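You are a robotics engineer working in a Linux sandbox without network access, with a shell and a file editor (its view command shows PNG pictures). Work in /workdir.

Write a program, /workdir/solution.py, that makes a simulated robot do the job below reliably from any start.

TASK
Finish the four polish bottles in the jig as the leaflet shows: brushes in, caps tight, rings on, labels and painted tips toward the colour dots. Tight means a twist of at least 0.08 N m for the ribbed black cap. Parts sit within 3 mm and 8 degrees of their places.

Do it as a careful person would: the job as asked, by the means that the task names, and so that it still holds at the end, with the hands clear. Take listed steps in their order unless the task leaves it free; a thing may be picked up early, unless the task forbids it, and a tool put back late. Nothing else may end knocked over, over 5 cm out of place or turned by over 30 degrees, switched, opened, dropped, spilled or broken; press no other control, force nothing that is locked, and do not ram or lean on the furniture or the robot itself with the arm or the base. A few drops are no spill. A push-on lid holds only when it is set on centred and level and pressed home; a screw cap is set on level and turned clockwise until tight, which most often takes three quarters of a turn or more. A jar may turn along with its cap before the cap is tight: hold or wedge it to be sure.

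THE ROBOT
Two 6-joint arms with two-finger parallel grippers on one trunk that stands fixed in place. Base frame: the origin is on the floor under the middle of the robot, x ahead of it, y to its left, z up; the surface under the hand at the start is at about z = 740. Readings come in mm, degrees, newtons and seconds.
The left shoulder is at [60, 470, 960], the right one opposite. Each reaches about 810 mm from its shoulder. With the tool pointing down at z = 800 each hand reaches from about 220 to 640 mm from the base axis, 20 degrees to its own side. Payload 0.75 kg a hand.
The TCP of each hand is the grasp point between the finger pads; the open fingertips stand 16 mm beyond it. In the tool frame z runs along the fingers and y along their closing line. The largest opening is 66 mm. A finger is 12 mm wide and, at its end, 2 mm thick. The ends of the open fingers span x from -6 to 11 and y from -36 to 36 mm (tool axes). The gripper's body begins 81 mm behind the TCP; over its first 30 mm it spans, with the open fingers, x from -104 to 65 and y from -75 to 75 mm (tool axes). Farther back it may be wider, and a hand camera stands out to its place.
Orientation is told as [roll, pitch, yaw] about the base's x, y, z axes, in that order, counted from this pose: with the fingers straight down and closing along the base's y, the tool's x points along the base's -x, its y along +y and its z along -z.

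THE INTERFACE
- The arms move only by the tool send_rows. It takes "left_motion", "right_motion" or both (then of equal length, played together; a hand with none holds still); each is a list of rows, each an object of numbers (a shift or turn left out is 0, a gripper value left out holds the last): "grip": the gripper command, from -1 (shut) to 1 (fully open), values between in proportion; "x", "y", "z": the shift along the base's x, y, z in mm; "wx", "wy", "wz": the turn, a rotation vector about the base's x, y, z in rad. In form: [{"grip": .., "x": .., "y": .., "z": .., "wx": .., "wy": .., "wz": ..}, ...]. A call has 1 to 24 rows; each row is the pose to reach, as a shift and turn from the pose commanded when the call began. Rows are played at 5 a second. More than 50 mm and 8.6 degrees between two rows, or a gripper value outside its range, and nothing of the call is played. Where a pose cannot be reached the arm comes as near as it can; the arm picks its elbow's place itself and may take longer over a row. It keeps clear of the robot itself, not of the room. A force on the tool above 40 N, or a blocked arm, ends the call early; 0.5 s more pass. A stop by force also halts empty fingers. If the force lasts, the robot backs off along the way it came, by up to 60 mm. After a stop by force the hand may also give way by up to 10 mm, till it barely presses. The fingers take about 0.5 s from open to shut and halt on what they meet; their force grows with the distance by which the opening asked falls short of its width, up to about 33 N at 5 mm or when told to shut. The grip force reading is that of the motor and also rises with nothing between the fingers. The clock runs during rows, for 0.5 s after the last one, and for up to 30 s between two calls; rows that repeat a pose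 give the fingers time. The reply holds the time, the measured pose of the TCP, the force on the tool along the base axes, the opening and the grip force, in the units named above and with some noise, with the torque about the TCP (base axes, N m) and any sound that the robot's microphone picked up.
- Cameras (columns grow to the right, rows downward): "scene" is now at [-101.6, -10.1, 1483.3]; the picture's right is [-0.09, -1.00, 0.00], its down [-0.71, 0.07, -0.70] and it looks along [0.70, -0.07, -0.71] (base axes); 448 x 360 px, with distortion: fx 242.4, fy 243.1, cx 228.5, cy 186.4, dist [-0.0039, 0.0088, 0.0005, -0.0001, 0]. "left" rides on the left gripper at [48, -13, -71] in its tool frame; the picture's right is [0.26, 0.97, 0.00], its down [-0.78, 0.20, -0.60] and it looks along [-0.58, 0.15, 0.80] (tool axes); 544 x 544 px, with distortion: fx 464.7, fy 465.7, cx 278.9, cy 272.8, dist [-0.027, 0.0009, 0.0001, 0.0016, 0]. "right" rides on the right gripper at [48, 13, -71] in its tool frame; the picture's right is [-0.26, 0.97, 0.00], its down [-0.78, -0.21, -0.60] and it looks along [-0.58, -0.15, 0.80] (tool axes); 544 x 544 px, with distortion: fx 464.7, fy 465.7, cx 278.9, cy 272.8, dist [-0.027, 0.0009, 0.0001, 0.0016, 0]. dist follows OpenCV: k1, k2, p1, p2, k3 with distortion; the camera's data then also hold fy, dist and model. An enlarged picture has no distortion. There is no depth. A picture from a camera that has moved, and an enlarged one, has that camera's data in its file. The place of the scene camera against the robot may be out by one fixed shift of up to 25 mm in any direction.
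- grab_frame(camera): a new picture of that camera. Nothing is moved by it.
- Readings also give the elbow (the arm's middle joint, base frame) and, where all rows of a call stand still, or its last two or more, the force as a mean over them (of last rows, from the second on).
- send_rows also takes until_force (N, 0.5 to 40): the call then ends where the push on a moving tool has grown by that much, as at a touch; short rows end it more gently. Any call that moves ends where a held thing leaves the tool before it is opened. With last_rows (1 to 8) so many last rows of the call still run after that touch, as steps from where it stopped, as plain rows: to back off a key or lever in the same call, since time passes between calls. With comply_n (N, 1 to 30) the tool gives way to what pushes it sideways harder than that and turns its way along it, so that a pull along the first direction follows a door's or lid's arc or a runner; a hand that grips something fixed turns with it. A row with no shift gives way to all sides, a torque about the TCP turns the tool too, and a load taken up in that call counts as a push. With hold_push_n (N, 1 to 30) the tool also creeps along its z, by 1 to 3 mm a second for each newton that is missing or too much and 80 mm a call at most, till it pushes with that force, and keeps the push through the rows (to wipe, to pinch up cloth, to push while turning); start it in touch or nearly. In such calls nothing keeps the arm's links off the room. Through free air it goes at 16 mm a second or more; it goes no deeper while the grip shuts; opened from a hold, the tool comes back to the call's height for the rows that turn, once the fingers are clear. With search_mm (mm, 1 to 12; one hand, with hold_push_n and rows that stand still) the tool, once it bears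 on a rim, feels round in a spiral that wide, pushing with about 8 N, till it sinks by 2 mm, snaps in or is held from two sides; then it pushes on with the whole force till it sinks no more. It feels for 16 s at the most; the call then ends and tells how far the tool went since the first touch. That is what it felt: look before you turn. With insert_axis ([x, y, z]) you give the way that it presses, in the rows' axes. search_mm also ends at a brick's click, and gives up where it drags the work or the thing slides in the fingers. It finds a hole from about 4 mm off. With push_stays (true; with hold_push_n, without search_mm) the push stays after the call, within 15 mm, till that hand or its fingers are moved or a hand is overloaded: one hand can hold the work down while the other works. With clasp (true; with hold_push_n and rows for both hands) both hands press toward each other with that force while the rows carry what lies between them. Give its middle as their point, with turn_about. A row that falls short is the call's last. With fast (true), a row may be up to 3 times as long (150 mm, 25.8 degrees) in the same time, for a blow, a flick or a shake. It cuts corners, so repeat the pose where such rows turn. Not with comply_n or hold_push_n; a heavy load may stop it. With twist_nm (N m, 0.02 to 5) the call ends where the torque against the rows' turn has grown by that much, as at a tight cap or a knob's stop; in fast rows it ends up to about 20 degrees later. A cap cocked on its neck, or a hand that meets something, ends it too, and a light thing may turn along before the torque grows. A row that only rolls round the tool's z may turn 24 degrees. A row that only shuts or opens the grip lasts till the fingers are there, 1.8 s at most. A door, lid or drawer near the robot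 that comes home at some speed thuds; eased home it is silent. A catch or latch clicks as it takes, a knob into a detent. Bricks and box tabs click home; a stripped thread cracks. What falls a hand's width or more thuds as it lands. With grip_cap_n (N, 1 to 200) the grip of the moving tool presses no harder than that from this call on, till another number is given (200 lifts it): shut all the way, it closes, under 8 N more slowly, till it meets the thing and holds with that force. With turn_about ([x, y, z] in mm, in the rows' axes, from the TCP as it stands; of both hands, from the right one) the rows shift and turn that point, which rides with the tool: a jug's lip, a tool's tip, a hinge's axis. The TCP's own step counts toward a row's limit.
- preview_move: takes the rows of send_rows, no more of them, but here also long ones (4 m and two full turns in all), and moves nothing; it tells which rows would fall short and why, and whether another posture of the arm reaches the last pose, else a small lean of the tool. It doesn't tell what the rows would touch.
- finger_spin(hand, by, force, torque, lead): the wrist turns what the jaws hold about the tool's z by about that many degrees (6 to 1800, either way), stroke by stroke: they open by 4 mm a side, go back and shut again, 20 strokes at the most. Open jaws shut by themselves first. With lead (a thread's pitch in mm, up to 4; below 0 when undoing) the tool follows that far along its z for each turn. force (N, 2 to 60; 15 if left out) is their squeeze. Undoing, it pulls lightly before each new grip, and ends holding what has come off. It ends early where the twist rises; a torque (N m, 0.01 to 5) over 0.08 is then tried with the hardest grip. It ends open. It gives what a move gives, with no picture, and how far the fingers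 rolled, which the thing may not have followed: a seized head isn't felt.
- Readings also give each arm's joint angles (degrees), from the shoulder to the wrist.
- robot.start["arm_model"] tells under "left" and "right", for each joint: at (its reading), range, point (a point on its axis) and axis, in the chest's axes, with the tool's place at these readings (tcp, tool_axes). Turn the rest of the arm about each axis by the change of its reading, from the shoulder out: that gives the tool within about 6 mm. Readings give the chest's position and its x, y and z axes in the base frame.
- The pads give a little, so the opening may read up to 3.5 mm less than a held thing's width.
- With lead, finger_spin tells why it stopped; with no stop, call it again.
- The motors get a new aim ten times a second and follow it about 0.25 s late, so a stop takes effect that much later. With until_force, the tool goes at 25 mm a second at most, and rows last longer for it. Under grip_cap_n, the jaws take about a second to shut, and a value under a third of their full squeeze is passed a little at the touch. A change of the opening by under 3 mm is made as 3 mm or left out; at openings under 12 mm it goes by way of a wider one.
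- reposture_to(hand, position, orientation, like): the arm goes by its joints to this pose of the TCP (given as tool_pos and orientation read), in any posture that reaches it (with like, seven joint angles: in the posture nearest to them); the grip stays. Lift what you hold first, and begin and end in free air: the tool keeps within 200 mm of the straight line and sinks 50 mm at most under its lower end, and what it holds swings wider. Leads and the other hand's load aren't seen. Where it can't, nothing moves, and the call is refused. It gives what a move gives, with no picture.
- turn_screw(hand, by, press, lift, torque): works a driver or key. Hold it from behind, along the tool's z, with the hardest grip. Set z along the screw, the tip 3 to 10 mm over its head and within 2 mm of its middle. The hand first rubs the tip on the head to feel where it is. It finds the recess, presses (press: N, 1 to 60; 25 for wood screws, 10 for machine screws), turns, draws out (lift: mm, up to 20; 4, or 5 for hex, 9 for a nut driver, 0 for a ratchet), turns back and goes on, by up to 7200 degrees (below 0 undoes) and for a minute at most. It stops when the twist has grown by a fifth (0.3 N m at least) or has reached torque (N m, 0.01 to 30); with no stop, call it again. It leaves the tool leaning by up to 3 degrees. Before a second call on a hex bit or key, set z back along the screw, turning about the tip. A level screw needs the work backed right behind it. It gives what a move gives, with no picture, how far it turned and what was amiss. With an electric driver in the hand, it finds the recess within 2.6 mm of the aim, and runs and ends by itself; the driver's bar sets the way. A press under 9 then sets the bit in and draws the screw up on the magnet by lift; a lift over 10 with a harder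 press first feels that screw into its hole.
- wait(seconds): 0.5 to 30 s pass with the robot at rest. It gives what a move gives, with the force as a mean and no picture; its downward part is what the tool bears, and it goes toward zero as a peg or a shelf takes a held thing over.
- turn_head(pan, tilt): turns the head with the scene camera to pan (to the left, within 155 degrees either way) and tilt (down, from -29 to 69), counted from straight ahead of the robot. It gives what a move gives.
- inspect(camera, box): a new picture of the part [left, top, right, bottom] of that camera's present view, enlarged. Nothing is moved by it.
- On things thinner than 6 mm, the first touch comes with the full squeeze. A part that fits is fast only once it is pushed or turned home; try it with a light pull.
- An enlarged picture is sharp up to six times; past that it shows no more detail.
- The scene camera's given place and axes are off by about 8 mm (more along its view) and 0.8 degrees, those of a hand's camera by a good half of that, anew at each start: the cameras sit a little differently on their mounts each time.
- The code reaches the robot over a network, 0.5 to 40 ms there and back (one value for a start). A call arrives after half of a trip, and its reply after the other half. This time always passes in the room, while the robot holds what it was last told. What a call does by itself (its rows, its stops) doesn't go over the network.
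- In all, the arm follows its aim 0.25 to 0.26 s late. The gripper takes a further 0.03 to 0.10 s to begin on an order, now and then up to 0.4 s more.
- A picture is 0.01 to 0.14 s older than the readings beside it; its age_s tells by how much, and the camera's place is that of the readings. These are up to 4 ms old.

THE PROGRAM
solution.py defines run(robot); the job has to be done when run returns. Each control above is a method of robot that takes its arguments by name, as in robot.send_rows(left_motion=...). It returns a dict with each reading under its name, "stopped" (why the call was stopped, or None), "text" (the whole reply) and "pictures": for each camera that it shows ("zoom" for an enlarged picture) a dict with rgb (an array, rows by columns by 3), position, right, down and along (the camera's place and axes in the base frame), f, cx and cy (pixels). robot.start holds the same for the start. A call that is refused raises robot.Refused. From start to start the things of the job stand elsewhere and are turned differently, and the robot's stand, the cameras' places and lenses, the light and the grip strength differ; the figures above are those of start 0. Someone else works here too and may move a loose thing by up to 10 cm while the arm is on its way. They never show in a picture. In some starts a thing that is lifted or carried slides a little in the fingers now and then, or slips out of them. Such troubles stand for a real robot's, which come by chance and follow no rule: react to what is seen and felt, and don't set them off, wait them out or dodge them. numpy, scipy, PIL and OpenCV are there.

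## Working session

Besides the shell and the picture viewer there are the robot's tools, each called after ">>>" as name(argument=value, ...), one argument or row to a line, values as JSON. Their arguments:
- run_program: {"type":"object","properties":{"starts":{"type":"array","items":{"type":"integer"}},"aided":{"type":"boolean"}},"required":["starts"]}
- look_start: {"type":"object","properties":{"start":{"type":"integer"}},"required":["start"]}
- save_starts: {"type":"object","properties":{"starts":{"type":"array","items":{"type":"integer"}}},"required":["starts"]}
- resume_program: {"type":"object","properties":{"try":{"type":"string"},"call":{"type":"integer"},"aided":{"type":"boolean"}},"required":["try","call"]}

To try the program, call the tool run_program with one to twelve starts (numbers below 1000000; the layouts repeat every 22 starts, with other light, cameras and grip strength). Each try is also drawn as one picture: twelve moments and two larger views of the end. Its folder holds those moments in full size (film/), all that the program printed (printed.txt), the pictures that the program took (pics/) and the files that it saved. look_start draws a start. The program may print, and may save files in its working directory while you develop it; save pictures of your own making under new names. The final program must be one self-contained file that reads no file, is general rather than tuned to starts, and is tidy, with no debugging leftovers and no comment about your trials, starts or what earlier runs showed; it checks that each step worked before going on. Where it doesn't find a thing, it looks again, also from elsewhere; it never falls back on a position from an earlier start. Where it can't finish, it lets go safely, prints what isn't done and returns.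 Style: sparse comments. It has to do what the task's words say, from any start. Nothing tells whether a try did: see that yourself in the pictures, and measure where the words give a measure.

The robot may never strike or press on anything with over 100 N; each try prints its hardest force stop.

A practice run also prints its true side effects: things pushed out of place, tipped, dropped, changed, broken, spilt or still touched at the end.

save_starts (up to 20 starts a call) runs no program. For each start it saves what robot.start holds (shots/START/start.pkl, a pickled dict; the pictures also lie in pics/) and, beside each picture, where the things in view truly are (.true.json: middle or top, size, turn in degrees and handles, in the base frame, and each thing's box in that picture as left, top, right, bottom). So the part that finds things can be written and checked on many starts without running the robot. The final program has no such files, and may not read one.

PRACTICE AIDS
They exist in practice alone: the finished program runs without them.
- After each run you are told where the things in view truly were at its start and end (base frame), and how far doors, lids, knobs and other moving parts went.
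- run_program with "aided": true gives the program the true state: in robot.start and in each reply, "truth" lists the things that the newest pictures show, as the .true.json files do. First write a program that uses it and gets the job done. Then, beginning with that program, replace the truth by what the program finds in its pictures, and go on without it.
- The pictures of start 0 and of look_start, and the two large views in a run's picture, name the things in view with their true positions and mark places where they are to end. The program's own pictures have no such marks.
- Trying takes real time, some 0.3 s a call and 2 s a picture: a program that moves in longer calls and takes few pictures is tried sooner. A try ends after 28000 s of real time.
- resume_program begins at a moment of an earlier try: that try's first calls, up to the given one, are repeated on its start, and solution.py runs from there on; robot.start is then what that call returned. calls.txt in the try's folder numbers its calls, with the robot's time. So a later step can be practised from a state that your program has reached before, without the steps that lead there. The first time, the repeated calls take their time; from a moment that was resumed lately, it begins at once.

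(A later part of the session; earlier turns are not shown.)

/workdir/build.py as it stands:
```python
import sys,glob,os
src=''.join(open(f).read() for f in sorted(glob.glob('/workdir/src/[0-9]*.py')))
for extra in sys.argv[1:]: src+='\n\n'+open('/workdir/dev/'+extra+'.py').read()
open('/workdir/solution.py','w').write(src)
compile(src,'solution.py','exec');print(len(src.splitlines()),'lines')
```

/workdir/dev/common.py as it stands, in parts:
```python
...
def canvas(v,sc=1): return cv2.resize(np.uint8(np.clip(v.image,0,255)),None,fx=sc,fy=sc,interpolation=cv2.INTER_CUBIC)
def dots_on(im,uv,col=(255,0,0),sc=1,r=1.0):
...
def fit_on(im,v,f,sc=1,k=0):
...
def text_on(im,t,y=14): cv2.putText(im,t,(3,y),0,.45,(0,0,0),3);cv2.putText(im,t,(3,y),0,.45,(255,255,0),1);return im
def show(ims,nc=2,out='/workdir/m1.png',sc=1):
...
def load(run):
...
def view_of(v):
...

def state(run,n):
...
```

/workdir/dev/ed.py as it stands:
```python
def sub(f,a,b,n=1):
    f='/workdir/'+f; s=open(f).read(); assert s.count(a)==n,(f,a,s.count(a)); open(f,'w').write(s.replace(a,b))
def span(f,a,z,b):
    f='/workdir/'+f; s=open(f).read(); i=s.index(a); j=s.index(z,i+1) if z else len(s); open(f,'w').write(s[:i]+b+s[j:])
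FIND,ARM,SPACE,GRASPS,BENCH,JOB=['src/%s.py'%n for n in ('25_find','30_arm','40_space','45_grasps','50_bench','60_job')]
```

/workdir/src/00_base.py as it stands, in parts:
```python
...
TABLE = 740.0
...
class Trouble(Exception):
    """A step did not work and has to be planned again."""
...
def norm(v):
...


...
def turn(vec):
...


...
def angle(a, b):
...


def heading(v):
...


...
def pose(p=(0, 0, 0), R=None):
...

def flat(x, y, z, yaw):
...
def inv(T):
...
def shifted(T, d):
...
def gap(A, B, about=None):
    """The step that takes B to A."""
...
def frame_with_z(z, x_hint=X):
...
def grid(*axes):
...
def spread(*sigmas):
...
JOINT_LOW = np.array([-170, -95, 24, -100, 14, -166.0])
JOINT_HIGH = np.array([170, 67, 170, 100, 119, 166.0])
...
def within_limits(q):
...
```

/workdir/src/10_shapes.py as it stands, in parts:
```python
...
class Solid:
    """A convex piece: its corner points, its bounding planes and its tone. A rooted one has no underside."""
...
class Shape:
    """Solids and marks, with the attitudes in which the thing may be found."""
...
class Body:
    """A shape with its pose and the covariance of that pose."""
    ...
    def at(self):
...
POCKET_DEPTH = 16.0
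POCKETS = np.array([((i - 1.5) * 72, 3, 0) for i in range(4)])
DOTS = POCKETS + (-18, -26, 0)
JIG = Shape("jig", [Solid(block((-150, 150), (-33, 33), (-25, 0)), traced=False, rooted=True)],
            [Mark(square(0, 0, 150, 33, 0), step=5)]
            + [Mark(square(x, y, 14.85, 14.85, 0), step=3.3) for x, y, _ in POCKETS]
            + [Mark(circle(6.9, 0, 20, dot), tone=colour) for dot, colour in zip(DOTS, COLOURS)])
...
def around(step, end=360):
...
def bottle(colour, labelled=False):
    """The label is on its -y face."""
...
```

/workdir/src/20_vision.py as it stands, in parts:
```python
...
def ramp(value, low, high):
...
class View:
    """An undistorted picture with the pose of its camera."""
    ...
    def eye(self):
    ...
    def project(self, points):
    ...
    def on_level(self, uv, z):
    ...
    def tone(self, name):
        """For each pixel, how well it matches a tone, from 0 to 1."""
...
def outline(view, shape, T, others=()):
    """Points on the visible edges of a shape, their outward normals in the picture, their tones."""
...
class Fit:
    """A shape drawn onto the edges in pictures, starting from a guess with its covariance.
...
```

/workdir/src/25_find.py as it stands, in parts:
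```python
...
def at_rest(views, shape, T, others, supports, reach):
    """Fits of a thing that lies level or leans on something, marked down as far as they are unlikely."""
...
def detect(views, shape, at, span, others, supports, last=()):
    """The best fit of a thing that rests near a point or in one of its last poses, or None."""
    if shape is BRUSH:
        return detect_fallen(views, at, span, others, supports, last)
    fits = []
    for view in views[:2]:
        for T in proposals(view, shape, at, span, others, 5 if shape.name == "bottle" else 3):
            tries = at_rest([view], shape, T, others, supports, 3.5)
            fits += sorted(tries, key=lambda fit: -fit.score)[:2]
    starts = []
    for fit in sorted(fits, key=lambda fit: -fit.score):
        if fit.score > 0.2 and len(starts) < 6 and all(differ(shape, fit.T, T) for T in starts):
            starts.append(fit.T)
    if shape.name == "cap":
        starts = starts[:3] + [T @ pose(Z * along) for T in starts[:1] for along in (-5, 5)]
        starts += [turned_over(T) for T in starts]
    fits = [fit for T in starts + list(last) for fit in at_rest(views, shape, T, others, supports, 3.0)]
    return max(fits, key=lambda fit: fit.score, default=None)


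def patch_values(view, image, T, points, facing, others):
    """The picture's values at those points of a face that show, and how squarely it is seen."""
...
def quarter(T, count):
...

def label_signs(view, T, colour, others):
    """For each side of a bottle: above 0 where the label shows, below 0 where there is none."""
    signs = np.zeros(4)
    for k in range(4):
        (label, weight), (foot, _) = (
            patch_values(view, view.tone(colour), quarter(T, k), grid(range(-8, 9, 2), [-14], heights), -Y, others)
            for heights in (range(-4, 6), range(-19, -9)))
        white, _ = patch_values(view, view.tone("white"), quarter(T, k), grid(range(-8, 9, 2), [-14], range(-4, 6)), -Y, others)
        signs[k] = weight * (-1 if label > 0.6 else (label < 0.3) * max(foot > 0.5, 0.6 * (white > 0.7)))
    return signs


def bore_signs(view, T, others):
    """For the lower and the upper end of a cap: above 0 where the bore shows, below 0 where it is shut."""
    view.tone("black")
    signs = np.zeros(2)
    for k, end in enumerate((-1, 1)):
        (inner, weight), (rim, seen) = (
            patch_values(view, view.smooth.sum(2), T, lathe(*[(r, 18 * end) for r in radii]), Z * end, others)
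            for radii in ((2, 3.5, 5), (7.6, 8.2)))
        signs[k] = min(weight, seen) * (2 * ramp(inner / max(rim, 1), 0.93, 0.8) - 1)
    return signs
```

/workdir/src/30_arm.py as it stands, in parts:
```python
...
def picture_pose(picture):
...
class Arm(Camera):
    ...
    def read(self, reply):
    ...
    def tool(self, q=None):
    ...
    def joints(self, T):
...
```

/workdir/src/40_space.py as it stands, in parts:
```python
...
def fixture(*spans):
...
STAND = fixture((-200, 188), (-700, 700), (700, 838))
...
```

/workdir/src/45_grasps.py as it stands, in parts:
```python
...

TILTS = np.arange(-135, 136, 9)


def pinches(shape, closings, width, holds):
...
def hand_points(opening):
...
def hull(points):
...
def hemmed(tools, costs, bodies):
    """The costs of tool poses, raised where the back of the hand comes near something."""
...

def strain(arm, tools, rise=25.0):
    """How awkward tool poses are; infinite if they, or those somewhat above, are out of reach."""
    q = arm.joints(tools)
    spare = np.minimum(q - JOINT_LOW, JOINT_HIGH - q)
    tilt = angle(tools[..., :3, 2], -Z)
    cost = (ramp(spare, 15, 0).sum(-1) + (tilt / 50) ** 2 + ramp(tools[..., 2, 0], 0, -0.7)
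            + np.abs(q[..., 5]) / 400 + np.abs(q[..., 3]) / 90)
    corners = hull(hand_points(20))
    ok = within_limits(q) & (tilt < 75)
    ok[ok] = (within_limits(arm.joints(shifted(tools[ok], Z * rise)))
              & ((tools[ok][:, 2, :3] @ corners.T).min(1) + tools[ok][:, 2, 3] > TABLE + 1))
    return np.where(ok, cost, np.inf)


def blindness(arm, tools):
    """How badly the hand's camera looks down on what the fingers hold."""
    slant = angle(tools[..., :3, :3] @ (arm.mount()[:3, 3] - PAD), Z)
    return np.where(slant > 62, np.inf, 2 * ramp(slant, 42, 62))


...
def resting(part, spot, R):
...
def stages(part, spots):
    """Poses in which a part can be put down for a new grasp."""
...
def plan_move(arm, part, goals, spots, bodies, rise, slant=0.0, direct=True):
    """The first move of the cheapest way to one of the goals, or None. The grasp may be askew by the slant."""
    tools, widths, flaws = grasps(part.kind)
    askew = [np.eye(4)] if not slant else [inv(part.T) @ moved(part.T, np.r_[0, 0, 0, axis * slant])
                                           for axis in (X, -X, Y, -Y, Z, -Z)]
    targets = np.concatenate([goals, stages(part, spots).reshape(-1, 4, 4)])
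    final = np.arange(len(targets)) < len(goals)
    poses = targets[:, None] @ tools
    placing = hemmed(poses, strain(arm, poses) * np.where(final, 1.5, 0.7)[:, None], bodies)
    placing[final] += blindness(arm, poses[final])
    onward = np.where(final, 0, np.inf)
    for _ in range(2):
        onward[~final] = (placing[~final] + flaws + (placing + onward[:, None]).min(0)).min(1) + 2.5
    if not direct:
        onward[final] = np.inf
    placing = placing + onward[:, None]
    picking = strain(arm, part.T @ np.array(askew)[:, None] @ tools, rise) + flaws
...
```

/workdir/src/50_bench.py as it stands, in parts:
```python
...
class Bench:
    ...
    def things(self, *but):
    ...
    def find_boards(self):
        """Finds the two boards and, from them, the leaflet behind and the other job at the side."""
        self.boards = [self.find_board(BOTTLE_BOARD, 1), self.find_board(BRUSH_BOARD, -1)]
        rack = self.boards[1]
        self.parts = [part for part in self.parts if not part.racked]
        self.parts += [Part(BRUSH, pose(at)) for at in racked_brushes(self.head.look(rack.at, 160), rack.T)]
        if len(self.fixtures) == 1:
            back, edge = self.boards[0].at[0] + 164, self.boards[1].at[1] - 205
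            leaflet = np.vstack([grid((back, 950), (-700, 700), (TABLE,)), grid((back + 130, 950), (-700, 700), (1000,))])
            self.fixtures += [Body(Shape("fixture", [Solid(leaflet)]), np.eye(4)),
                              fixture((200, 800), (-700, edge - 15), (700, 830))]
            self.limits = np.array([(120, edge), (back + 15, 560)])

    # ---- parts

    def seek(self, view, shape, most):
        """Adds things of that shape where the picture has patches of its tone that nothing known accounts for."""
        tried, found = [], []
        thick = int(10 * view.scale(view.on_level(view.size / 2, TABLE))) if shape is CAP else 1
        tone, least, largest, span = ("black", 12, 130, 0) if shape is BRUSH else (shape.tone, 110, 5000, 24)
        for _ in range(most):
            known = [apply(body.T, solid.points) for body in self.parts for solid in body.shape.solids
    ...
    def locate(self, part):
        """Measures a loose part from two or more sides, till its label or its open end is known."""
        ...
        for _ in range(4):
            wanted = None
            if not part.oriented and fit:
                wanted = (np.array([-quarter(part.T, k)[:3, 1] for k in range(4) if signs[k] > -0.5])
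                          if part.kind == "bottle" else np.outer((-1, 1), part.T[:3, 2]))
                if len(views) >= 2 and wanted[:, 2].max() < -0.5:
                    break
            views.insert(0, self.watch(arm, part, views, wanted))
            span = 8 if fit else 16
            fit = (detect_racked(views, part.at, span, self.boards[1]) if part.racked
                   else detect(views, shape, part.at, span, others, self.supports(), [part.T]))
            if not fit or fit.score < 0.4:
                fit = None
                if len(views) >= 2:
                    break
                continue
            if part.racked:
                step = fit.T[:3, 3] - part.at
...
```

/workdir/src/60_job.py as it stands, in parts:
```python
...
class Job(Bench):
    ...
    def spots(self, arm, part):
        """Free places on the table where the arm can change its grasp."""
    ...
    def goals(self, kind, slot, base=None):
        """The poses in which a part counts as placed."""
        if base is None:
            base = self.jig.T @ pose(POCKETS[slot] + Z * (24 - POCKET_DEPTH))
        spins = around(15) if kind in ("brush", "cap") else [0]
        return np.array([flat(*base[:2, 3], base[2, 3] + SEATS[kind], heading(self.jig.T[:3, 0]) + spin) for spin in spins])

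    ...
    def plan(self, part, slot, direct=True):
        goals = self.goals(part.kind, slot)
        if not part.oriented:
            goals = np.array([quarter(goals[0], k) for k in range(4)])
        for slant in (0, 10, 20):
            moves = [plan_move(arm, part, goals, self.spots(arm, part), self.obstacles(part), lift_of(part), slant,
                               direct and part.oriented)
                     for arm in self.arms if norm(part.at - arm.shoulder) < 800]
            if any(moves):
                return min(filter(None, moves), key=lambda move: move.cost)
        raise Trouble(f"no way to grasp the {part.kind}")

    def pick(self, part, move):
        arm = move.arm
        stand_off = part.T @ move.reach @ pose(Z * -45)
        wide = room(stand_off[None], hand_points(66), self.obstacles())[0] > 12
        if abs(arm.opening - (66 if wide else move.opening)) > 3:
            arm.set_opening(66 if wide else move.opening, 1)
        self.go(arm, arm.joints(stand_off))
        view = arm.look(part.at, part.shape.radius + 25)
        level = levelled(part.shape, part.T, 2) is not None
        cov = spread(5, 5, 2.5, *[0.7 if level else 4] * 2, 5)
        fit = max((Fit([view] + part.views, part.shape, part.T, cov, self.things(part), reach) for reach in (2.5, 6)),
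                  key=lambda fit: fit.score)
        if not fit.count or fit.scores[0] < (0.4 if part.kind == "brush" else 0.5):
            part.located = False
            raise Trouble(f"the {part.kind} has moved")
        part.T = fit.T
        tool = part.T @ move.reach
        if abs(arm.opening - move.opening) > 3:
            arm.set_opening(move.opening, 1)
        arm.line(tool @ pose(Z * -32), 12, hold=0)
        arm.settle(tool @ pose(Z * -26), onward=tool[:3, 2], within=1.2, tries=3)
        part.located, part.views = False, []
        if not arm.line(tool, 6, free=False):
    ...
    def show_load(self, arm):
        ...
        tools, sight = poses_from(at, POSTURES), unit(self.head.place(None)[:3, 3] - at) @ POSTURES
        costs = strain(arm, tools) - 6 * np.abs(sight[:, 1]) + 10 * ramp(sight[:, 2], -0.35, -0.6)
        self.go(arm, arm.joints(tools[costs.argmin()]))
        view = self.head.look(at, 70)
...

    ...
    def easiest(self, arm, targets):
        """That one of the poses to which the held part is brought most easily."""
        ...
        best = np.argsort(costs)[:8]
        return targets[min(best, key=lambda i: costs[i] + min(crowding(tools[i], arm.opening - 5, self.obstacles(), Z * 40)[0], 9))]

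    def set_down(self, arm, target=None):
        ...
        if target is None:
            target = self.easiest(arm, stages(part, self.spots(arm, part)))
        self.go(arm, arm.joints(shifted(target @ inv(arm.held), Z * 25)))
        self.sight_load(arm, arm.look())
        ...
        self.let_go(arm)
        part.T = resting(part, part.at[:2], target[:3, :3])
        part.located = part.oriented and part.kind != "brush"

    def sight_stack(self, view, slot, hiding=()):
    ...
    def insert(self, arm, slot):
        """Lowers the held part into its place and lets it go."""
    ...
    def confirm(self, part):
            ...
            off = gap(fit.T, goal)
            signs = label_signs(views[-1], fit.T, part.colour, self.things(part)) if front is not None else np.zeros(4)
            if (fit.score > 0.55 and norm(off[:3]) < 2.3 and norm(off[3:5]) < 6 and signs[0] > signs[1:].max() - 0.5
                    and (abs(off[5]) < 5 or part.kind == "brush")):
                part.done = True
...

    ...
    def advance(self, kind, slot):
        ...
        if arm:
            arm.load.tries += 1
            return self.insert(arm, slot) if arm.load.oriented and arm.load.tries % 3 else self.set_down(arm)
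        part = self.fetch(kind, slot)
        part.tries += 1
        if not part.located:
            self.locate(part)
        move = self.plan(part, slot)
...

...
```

View /workdir/m1.png

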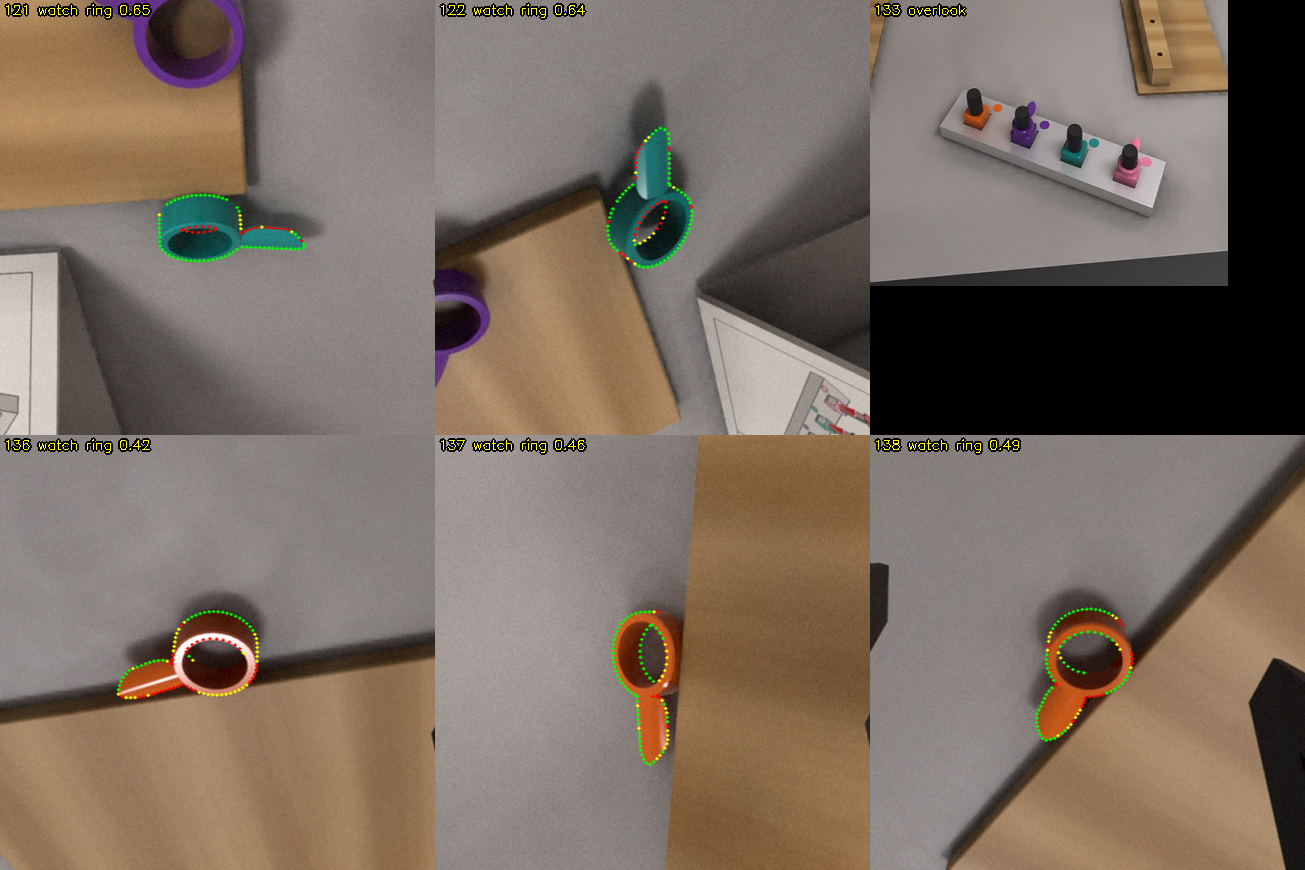

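```bash
cd /workdir && cat > /tmp/a.py <<'E'
exec(open('/workdir/dev/common.py').read())
j=json.load(open('runs/004_start0/pics/002_zoom.json'));print(j.keys())
T=picture_pose(j); v=View(np.zeros((360,448,3),np.uint8),j['f'],(j['cx'],j['cy']),T)
for uv in ((62,332),(440,305)): print(v.on_level(np.array(uv,float),740))
for z in (900,950,980): print(z,[v.on_level(np.array(uv,float),z) for uv in ((18,45),(425,23))])
for run in sorted(glob.glob('runs/03[56]_start*')):
    L=pickle.load(open(run+'/log.pkl','rb')); last={}
    for i,w in enumerate(L['views']):
        for t in w['truth'] or []:
            if 'board' in t['name']:
                c=np.array(t['centre'][:2])
                if t['name'] not in last or norm(c-last[t['name']][0])>2: print(run[5:],t['name'],c,t['yaw'],'call',w['n'],'since',last.get(t['name'],(0,0))[1])
                last[t['name']]=(c,w['n'])
E
python3 /tmp/a.py; ./ln 036_start13 130 270 | grep -E "plan|pick|locate" | cut -c1-200
```

```text
dict_keys(['position', 'right', 'down', 'along', 'f', 'cx', 'cy', 'age_s'])
[750.73 316.   740.  ]
[ 756.56 -118.39  740.  ]
900 [array([1135.9 ,  392.13,  900.  ]), array([1148.92, -139.38,  900.  ])]
950 [array([1029.82,  357.65,  950.  ]), array([1041.72, -128.3 ,  950.  ])]
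980 [array([966.17, 336.96, 980.  ]), array([ 977.41, -121.65,  980.  ])]
035_start0 bottle board [576. 310.] -90.0 call 6 since 0
035_start0 brush board [ 576. -245.] -90.0 call 15 since 0
035_start0 brush board [ 574. -246.] -90.0 call 418 since 384
[135 236s v37] plan pin-bottle left final False cost 8.7 w 28.0 open 44 tilt 36/54 to (345.0,265.0,764.0) yaw -126 tilt 0.0
[145 255s v38] pick pin-bottle (343.6,263.4,754.8) yaw 96 tilt 90.2 opening 27.3 held [ 0.68 -0. -0.09]
[156 270s v39] plan pin-bottle left final True cost 3.3 w 28.0 open 44 tilt 27/27 to (310.9,-123.8,773.0) yaw 63 tilt 0.0
[167 289s v40] pick pin-bottle (344.5,262.4,765.0) yaw -126 tilt 0.2 opening 27.3 held [-0.31 -0. -0.5 ]
[206 360s v45] locate tea-bottle (540.4,287.5,771.1) yaw 167 tilt 0.1 views 2 oriented True [([538.0, 288.0, 772.0], 167.0, 0)]
[206 360s v45] plan tea-bottle left final True cost 1.6 w 28.0 open 44 tilt 9/9 to (343.8,-59.6,773.0) yaw 63 tilt 0.0
[214 374s v46] pick tea-bottle (540.7,288.8,771.4) yaw 167 tilt 0.2 opening 27.0 held [-0.59 -0. -1.23]
[249 444s v52] locate pur-bottle (684.8,203.8,753.1) yaw 119 tilt 90.1 views 4 oriented False [([682.0, 202.0, 754.0], -84.0, 90)]
[249 444s v52] plan pur-bottle left final False cost 12.6 w 48.0 open 64 tilt 36/36 to (295.0,190.0,754.0) yaw 0 tilt 90.0
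[260 468s v53] pick pur-bottle (684.1,203.1,754.1) yaw 30 tilt 90.1 opening 47.4 held [-4.22 0. 1.13]
```

```bash
cd /workdir && cat > /tmp/e.py <<'E'
exec(open('/workdir/dev/ed.py').read())
# 1 wall and leaflet
span(BENCH,'        if len(self.fixtures) == 1:','    # ---- parts','''        if len(self.fixtures) == 1:
            (back, left), right = self.boards[0].at[:2] + (164, 30), rack.at[1] - 205
            leaflet = np.vstack([grid((back, 950), (-700, left), (TABLE,)), grid((back + 130, 950), (-700, left), (1000,))])
            self.fixtures += [Body(Shape("fixture", [Solid(leaflet)]), np.eye(4)),
                              fixture((200, 800), (-700, right - 15), (700, 830)),
                              fixture((-200, 950), (left + 285, 900), (700, 1400))]
            self.limits = np.array([(120, right), (back + 40, left + 260)])

''')
sub(BENCH,'"""Finds the two boards and, from them, the leaflet behind and the other job at the side."""','"""Finds the two boards and, from them, the leaflet behind, the other job to the right and the wall."""')
# 2 strain
span(GRASPS,'def strain(','def blindness(','''def strain(arm, tools, rise=25.0):
    """How awkward tool poses are; infinite if they, or those somewhat above, are out of reach."""
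    q, above = arm.joints(tools), arm.joints(shifted(tools, Z * np.array(rise)[..., None]))
    spare = np.minimum(q - JOINT_LOW, JOINT_HIGH - q)
    tilt = angle(tools[..., :3, 2], -Z)
    cost = (ramp(spare, 15, 0).sum(-1) + 2 * ramp(above[..., 2], 38, 24) + (tilt / 50) ** 2
            + ramp(tools[..., 2, 0], 0, -0.7) + np.abs(q[..., 5]) / 400 + np.abs(q[..., 3]) / 90)
    ok = within_limits(q) & within_limits(above) & (tilt < 75)
    ok[ok] = (tools[ok][:, 2, :3] @ hull(hand_points(20)).T).min(1) + tools[ok][:, 2, 3] > TABLE + 1
    return np.where(ok, cost, np.inf)


''')
sub(GRASPS,'placing = hemmed(poses, strain(arm, poses) * np.where(final, 1.5, 0.7)[:, None], bodies)',
 'placing = hemmed(poses, strain(arm, poses, np.where(final, HOVER, 25)[:, None]) * np.where(final, 1.5, 0.7)[:, None], bodies)')
sub(GRASPS,'TILTS = np.arange(-135, 136, 9)\n','TILTS = np.arange(-135, 136, 9)\nHOVER = 50.0\n')
sub(JOB,'''        costs = strain(arm, tools)
        if np.isinf''','''        costs = strain(arm, tools) + np.minimum(strain(arm, tools, HOVER), 20)
        if np.isinf''')
sub(JOB,'key=lambda i: costs[i] + min(crowding','key=lambda i: costs[i] / 2 + min(crowding')
# 8 set_down fallback
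sub(JOB,'''            target = self.easiest(arm, stages(part, self.spots(arm, part)))
''','''            spots, R = self.spots(arm, part), (arm.tool() @ arm.held)[:3, :3]
            targets = stages(part, spots)
            if np.isinf(strain(arm, targets @ inv(arm.held)).min()):
                targets = np.array([resting(part, spot, turn(Z * yaw) @ R) for spot in spots for yaw in around(18)])
            target = self.easiest(arm, targets)
''')
sub(JOB,'''        part.T = resting(part, part.at[:2], target[:3, :3])
        part.located = part.oriented and part.kind != "brush"
''','''        R = frame_with_z(target[:3, 2] * (1, 1, 0) + X / 10, Z) if part.kind == "brush" else target[:3, :3]
        part.T = resting(part, part.at[:2], R)
        part.located = part.oriented and part.kind != "brush"
''')
# 5 un-orient
sub(JOB,'''            arm.load.tries += 1
            return self.insert(arm, slot) if arm.load.oriented and arm.load.tries % 3 else self.set_down(arm)
''','''            arm.load.tries += 1
            if arm.load.oriented and arm.load.tries % 3:
                return self.insert(arm, slot)
            arm.load.oriented = False
            return self.set_down(arm)
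''')
sub(JOB,'''        raise Trouble(f"no way to grasp the {part.kind}")''','''        part.located = False
        raise Trouble(f"no way to grasp the {part.kind}")''')
# 3 label
span(FIND,'def label_signs(','def bore_signs(','''def label_signs(view, T, colour, others):
    """For each side of a bottle: above 0 where the label shows, below 0 where there is none."""
    def values(image, heights):
        points = grid(range(-8, 9, 2), [-14], heights)
        return np.array([patch_values(view, image, quarter(T, k), points, -Y, others) for k in range(4)]).T

    middle, low = range(-4, 6), range(-19, -9)
    (own, weight), (white, _) = values(view.tone(colour), middle), values(view.tone("white"), middle)
    grey, foot = (values(view.smooth.min(2), heights)[0] for heights in (middle, low))
    paler = (values(view.tone(colour), low)[0] > 0.5) * ramp(grey / (foot + 5), 1.1, 1.3)
    return weight * np.where(own > 0.6, -1, (own < 0.3) * np.maximum(paler, 0.6 * (white > 0.7)))


''')
sub(JOB,'''            raise Trouble(f"the {part.kind} has moved")
        part.T = fit.T
''','''            raise Trouble(f"the {part.kind} has moved")
        part.T = fit.T
        if part.kind == "bottle" and part.oriented and not self.faces_front(view, part, fit.T):
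            part.located = part.oriented = False
            raise Trouble("the label is on another side")
''')
sub(JOB,'''    def pick(self, part, move):''','''    def faces_front(self, view, part, T):
        """Whether nothing in a picture speaks against the label being on the -y side."""
        signs = label_signs(view, T, part.colour, self.things(part))
        return signs[0] > signs[1:].max() - 0.5

    def pick(self, part, move):''')
sub(JOB,'''            signs = label_signs(views[-1], fit.T, part.colour, self.things(part)) if front is not None else np.zeros(4)
            if (fit.score > 0.55 and norm(off[:3]) < 2.3 and norm(off[3:5]) < 6 and signs[0] > signs[1:].max() - 0.5
                    and (abs(off[5]) < 5 or part.kind == "brush")):''','''            if (fit.score > 0.55 and norm(off[:3]) < 2.3 and norm(off[3:5]) < 6 and (abs(off[5]) < 5 or part.kind == "brush")
                    and (front is None or self.faces_front(views[-1], part, fit.T))):''')
# 4 pocketed bottles
sub(FIND,'''    fits = [fit for T in starts + list(last) for fit in at_rest(views, shape, T, others, supports, 3.0)]
''','''    fits = [fit for T in starts + list(last) for fit in at_rest(views, shape, T, others, supports, 3.0)]
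    seats = [body.T @ pose(seat) for body in supports if body.shape is JIG for seat in BOTTLE_SEATS]
    fits += [Fit(views, shape, T, spread(4, 4, 2, 1, 1, 3), others, 5) for T in seats
             if shape.name == "bottle" and norm((T[:3, 3] - at)[:2]) < span + 10]
''')
sub('src/10_shapes.py','DOTS = POCKETS','BOTTLE_SEATS = POCKETS + Z * (24 - POCKET_DEPTH)\nDOTS = POCKETS')
sub(JOB,'pose(POCKETS[slot] + Z * (24 - POCKET_DEPTH))','pose(BOTTLE_SEATS[slot])',2)
E
python3 /tmp/e.py; cat > /tmp/a.py <<'E'
exec(open('/workdir/dev/common.py').read())
# label statistics on upright bottles with known yaw
rows=[]
for run in sorted(glob.glob('runs/03[356]_start*')):
    L=load(run[5:])
    for i,m in enumerate(L['views']):
        if m['cam']=='scene' or m['tag'] not in('watch','pick') or 'file' not in m: continue
        v=None
        for t in m['truth'] or []:
            if 'square' in t['name'] and t['tilt']<2 and t['centre'][2]!=773:
                col=t['name'].split()[1]; T=flat(*t['centre'],t['yaw'])
                v=v or view_of(m)
                uv=v.project(T[:3,3])
                if norm(uv-272)>110: continue
                fit=max((Fit([v],bottle(col),T,spread(6,6,3,.5,.5,3),[],r) for r in (4,10)),key=lambda f:f.score)
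                if fit.score<.55: continue
                s=label_signs(v,fit.T,col,[])
                w=[patch_values(v,v.tone(col),quarter(fit.T,k),grid(range(-8,9,2),[-14],range(-4,6)),-Y,[])[1] for k in range(4)]
                g=[patch_values(v,v.smooth.min(2),fit.T,grid(range(-8,9,2),[-14],h),-Y,[])[0] for h in (range(-4,6),range(-19,-9))]
                rows.append((run[5:],i,col,s,w,g))
pos=[r for r in rows if r[4][0]>.3]
print(len(rows),'label views',len(pos))
for r in pos: print(r[0],r[1],r[2],'%.2f w%.2f'%(r[3][0],r[4][0]),np.round(r[5]),'%.2f'%(r[5][0]/(r[5][1]+5))) if r[3][0]<.9*r[4][0] or r[5][0]/(r[5][1]+5)<1.5 else 0
print('false positives',[(r[0],r[1],r[2],r[3]) for r in rows if r[3][1:].max()>0.05])
E
python3 /tmp/a.py
```

```text
170 label views 40
033_start1 39 teal 0.53 w0.89 [158.  58.] 2.51
033_start3 39 purple 0.60 w1.00 [103.  27.] 3.26
033_start3 41 purple 0.60 w1.00 [104.  27.] 3.24
035_start0 28 pink 0.00 w1.00 [70. 36.] 1.73
035_start0 30 pink 0.00 w1.00 [69. 34.] 1.75
035_start0 39 teal 0.22 w0.36 [159.  79.] 1.89
035_start18 51 teal 0.60 w1.00 [121.  47.] 2.30
035_start18 54 teal 0.60 w1.00 [116.  40.] 2.56
035_start4 38 pink 0.29 w0.48 [90. 55.] 1.51
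035_start4 51 purple 0.60 w1.00 [130.  38.] 3.05
036_start18 51 teal 0.60 w1.00 [118.  42.] 2.51
036_start6 48 purple 0.00 w1.00 [62. 14.] 3.20
036_start6 49 purple 0.00 w1.00 [61. 14.] 3.23
036_start7 38 pink 0.60 w1.00 [105.  49.] 1.95
036_start7 50 purple 0.60 w1.00 [87. 24.] 3.00
036_start8 35 teal 0.47 w0.79 [159.  70.] 2.12
false positives []
```

```bash
cd /workdir && sed -i 's/ramp(grey \/ (foot + 5), 1.1, 1.3)/ramp(grey \/ (foot + 5), 1.2, 1.45)/' src/25_find.py && cat > /tmp/a.py <<'E'
exec(open('/workdir/dev/common.py').read())
import re
ims=[];rows=[]
for run in ('036_start13','036_start8','036_start18','036_start5','036_start6','036_start7'):
    L=load(run); ns=sorted(int(re.findall(r'\d+',os.path.basename(f))[0]) for f in glob.glob(f'runs/{run}/state_*.pkl'))
    for i,m in enumerate(L['views']):
        if m['cam']=='scene' or m['tag']!='watch' or 'file' not in m: continue
        n=[k for k in ns if k<m['n']]
        if not n: continue
        v=view_of(m); c=v.on_level(v.size/2,750)
        if c[0]<430: continue
        B=state(run,n[-1])
        for board in B.boards:
            if norm(board.at-c)>260: continue
            fits=[Fit([v],board.shape,board.T,spread(5,5,1,.2,.2,1),B.things(board),r) for r in (4,10)]
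            fit=max(fits,key=lambda f:f.score)
            if fit.count:
                d=gap(fit.T,board.T,c)
                rows.append((run,i,fit.score,fit.count,d))
                if fit.score>.55 and norm(d[:2])>6 and len(ims)<20:
                    im=fit_on(canvas(v),v,fit,1); dots_on(im,v.project(outline(v,board.shape,board.T)[0]),(0,0,255),1,2); fit_on(im,v,fit); ims.append(text_on(im,f'{run} {i} {fit.score:.2f} n{fit.count} {np.round(d[:3])}'))
s=np.array([r[2] for r in rows]);print(len(rows),np.histogram(s,np.arange(0,1.1,.1))[0])
print(np.histogram([norm(r[4][:2]) for r in rows if r[2]>.55],[0,1,2,3,4,6,8,12,20])[0])
show(ims,5,sc=.6)
E
python3 /tmp/a.py
```

```text
256 [ 0  0  3 13 10 24 31 53 74 48]
[16 16 16 22 56 58 38  0]
```

View /workdir/m1.png

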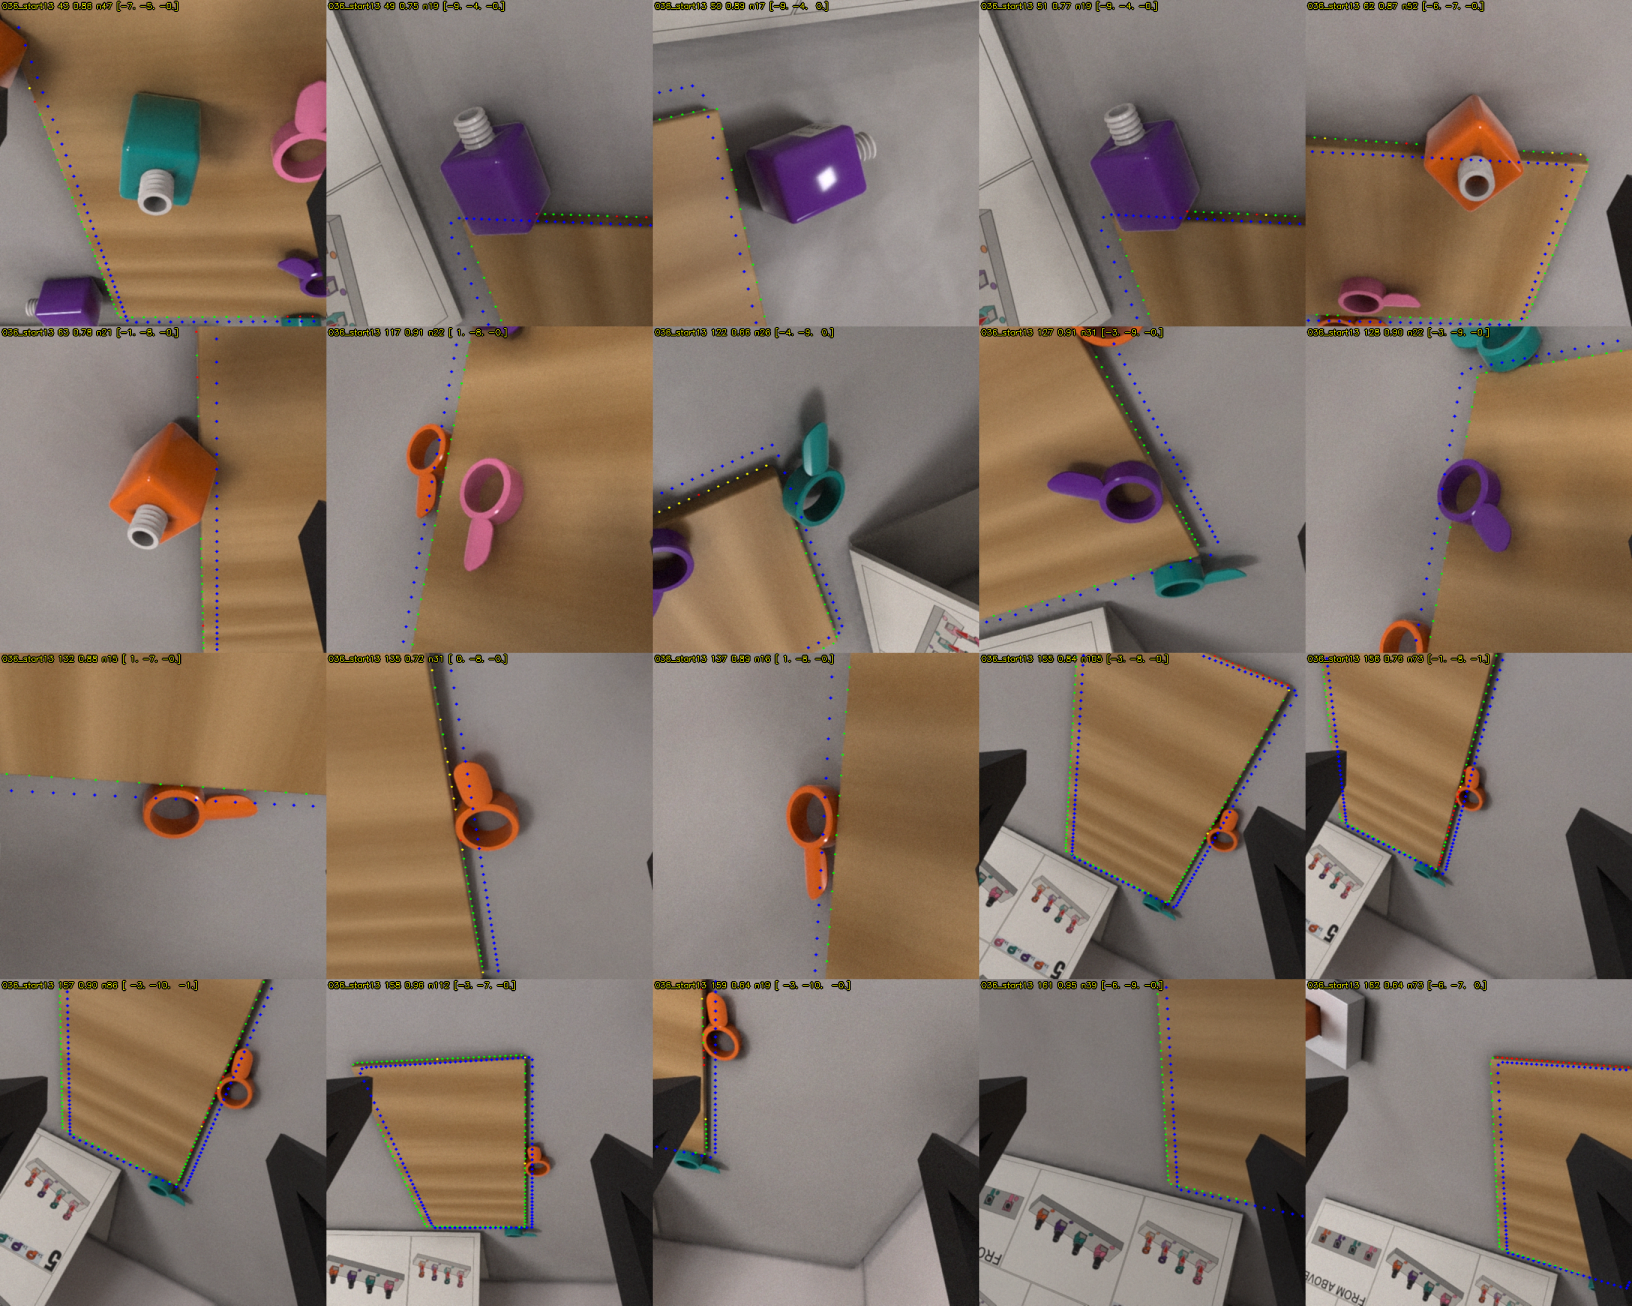

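```bash
cd /workdir && cat > /tmp/e.py <<'E'
exec(open('/workdir/dev/ed.py').read())
sub(BENCH,'''    # ---- parts
''','''    def sight_boards(self, view):
        """Corrects the boards, and the loose things around them, by the edges in a close picture."""
        for board in self.boards:
            fit = max((Fit([view], board.shape, board.T, spread(5, 5, 1, 0.2, 0.2, 1), self.things(board), reach)
                       for reach in (4, 10)), key=lambda fit: fit.score)
            if fit.score > 0.6 and fit.count >= 14:
                change = flat(*fit.T[:2, 3], board.at[2], heading(fit.T[:3, 0])) @ inv(board.T)
                for body in [part for part in self.parts if part.slot is None and norm(part.at - board.at) < 200] + [board]:
                    body.T = change @ body.T

    # ---- parts
''')
sub(BENCH,'''            span = 8 if fit else 16
''','''            self.sight_boards(views[0])
            span = 8 if fit else 16
''')
E
python3 /tmp/e.py; cat >> dev/common.py <<'E'
def relocate(B,L,part,ids):
    """Runs locate on logged pictures."""
    it=iter(ids)
    def watch(*a,**k):
        try: return view_of(L['views'][next(it)])
        except StopIteration: return view_of(L['views'][ids[-1]])
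    B.watch=watch
    d=detect
    def det(*a,**k):
        f=d(*a,**k); print('   detect',f and round(f.score,2),f and np.round(f.scores,2)); return f
    globals()['detect']=det
    try: B.locate(part)
    except Trouble as t: print(t)
    finally: globals()['detect']=d
    print(part.colour,part.kind,part.at,'tilt %.0f'%angle(part.T[:3,2],Z),part.oriented)
def refix(B):
    B.fixtures=[STAND]; B.find_board=lambda s,side:B.boards[side<0]; B.head.look=lambda *a:None
    g=globals(); r=g['racked_brushes']; keep=list(B.parts); g['racked_brushes']=lambda *a:[]
    B.find_boards(); g['racked_brushes']=r; B.parts=keep
def told(B,m,part): return f'{m.arm.name} final {m.final} cost {m.cost:.1f} w {m.width} open {m.opening:.0f} tilt {angle((part.T@m.reach)[:3,2],-Z):.0f}/{angle((m.target@m.grasp)[:3,2],-Z):.0f} q {m.arm.joints(part.T@m.reach)} {m.arm.joints(m.target@m.grasp)}'
E
ls runs/036_start13/state_12* runs/036_start8/state_{2,8}*; cat > /tmp/a.py <<'E'
exec(open('/workdir/dev/common.py').read())
L=load('036_start13'); B=state('036_start13',1257); refix(B)
P=lambda c,k:[p for p in B.parts if (p.colour,p.kind)==(c,k)][0]
relocate(B,L,P('orange','ring'),[135,136,137,138])
p=P('teal','ring'); relocate(B,L,p,[121,122])
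try: print(told(B,B.plan(p,1),p))
except Trouble as t: print(t)
L=load('036_start8'); B=state('036_start8',283); refix(B)
p=P('purple','bottle'); relocate(B,L,p,[61,62]); print(heading(p.T[:3,0])); print(told(B,B.plan(p,2),p))
B=state('036_start8',840); refix(B)
p=min([p for p in B.parts if p.racked],key=lambda p:p.at[0]); 
for s in range(4): print(s,told(B,B.plan(p,s),p))
E
python3 /tmp/a.py
```

```text
runs/036_start13/state_1204.pkl
runs/036_start13/state_1210.pkl
runs/036_start13/state_1213.pkl
runs/036_start13/state_1215.pkl
runs/036_start13/state_1247.pkl
runs/036_start13/state_1250.pkl
runs/036_start13/state_1253.pkl
runs/036_start13/state_1257.pkl
runs/036_start13/state_1265.pkl
runs/036_start13/state_1270.pkl
runs/036_start13/state_1272.pkl
runs/036_start8/state_209.pkl
runs/036_start8/state_235.pkl
runs/036_start8/state_242.pkl
runs/036_start8/state_246.pkl
runs/036_start8/state_279.pkl
runs/036_start8/state_28.pkl
runs/036_start8/state_283.pkl
runs/036_start8/state_289.pkl
runs/036_start8/state_294.pkl
runs/036_start8/state_801.pkl
runs/036_start8/state_805.pkl
runs/036_start8/state_837.pkl
runs/036_start8/state_840.pkl
runs/036_start8/state_890.pkl
runs/036_start8/state_893.pkl
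   detect 0.73 [0.75]
   detect 0.62 [0.52 0.76]
orange ring [582.95 396.22 745.89] tilt 1 True
   detect 0.65 [0.7]
   detect 0.64 [0.66 0.71]
teal ring [731.08 363.39 749.13] tilt 18 True
left final True cost 7.8 w 28.0 open 51 tilt 37/36 q [-17.87  65.1   47.55  39.07  43.82 113.48] [ -59.71   40.96   87.51  -27.35   18.46 -138.6 ]
   detect 0.83 [0.84]
   detect 0.75 [0.68 0.83]
   detect 0.73 [0.68 0.68 0.84]
   detect 0.72 [0.68 0.68 0.68 0.84]
purple bottle [385.44   5.95 772.96] tilt 1 False
-60.165473389350694
left final False cost 3.4 w 28.0 open 44 tilt 1/0 q [-54.94  57.62  48.9   -0.07  73.46   1.91] [-32.28  21.1  122.79  -0.43  35.68   0.5 ]
0 right final True cost 4.6 w 9.0 open 25 tilt 27/27 q [29.32 34.63 93.67 -1.01 24.   -4.36] [ 66.76  53.36  55.57   3.05  43.75 -13.42]
1 right final True cost 1.4 w 9.0 open 25 tilt 9/9 q [25.97 52.11 55.76  6.23 74.64 66.07] [ 60.95  57.35  44.09   2.15  70.05 147.58]
2 right final True cost 0.6 w 9.0 open 25 tilt 0/0 q [29.57 49.94 59.37 -2.52 69.98 -2.89] [56.57 57.2  43.77 -2.52 78.31 -5.56]
3 right final True cost 0.1 w 9.0 open 25 tilt 0/0 q [29.57 49.94 59.37 -2.52 69.98 -2.89] [49.74 49.37 59.03 -2.52 70.88  2.61]
```

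```bash
cd /workdir && python3 build.py log trace
```

```text
2459 lines
```

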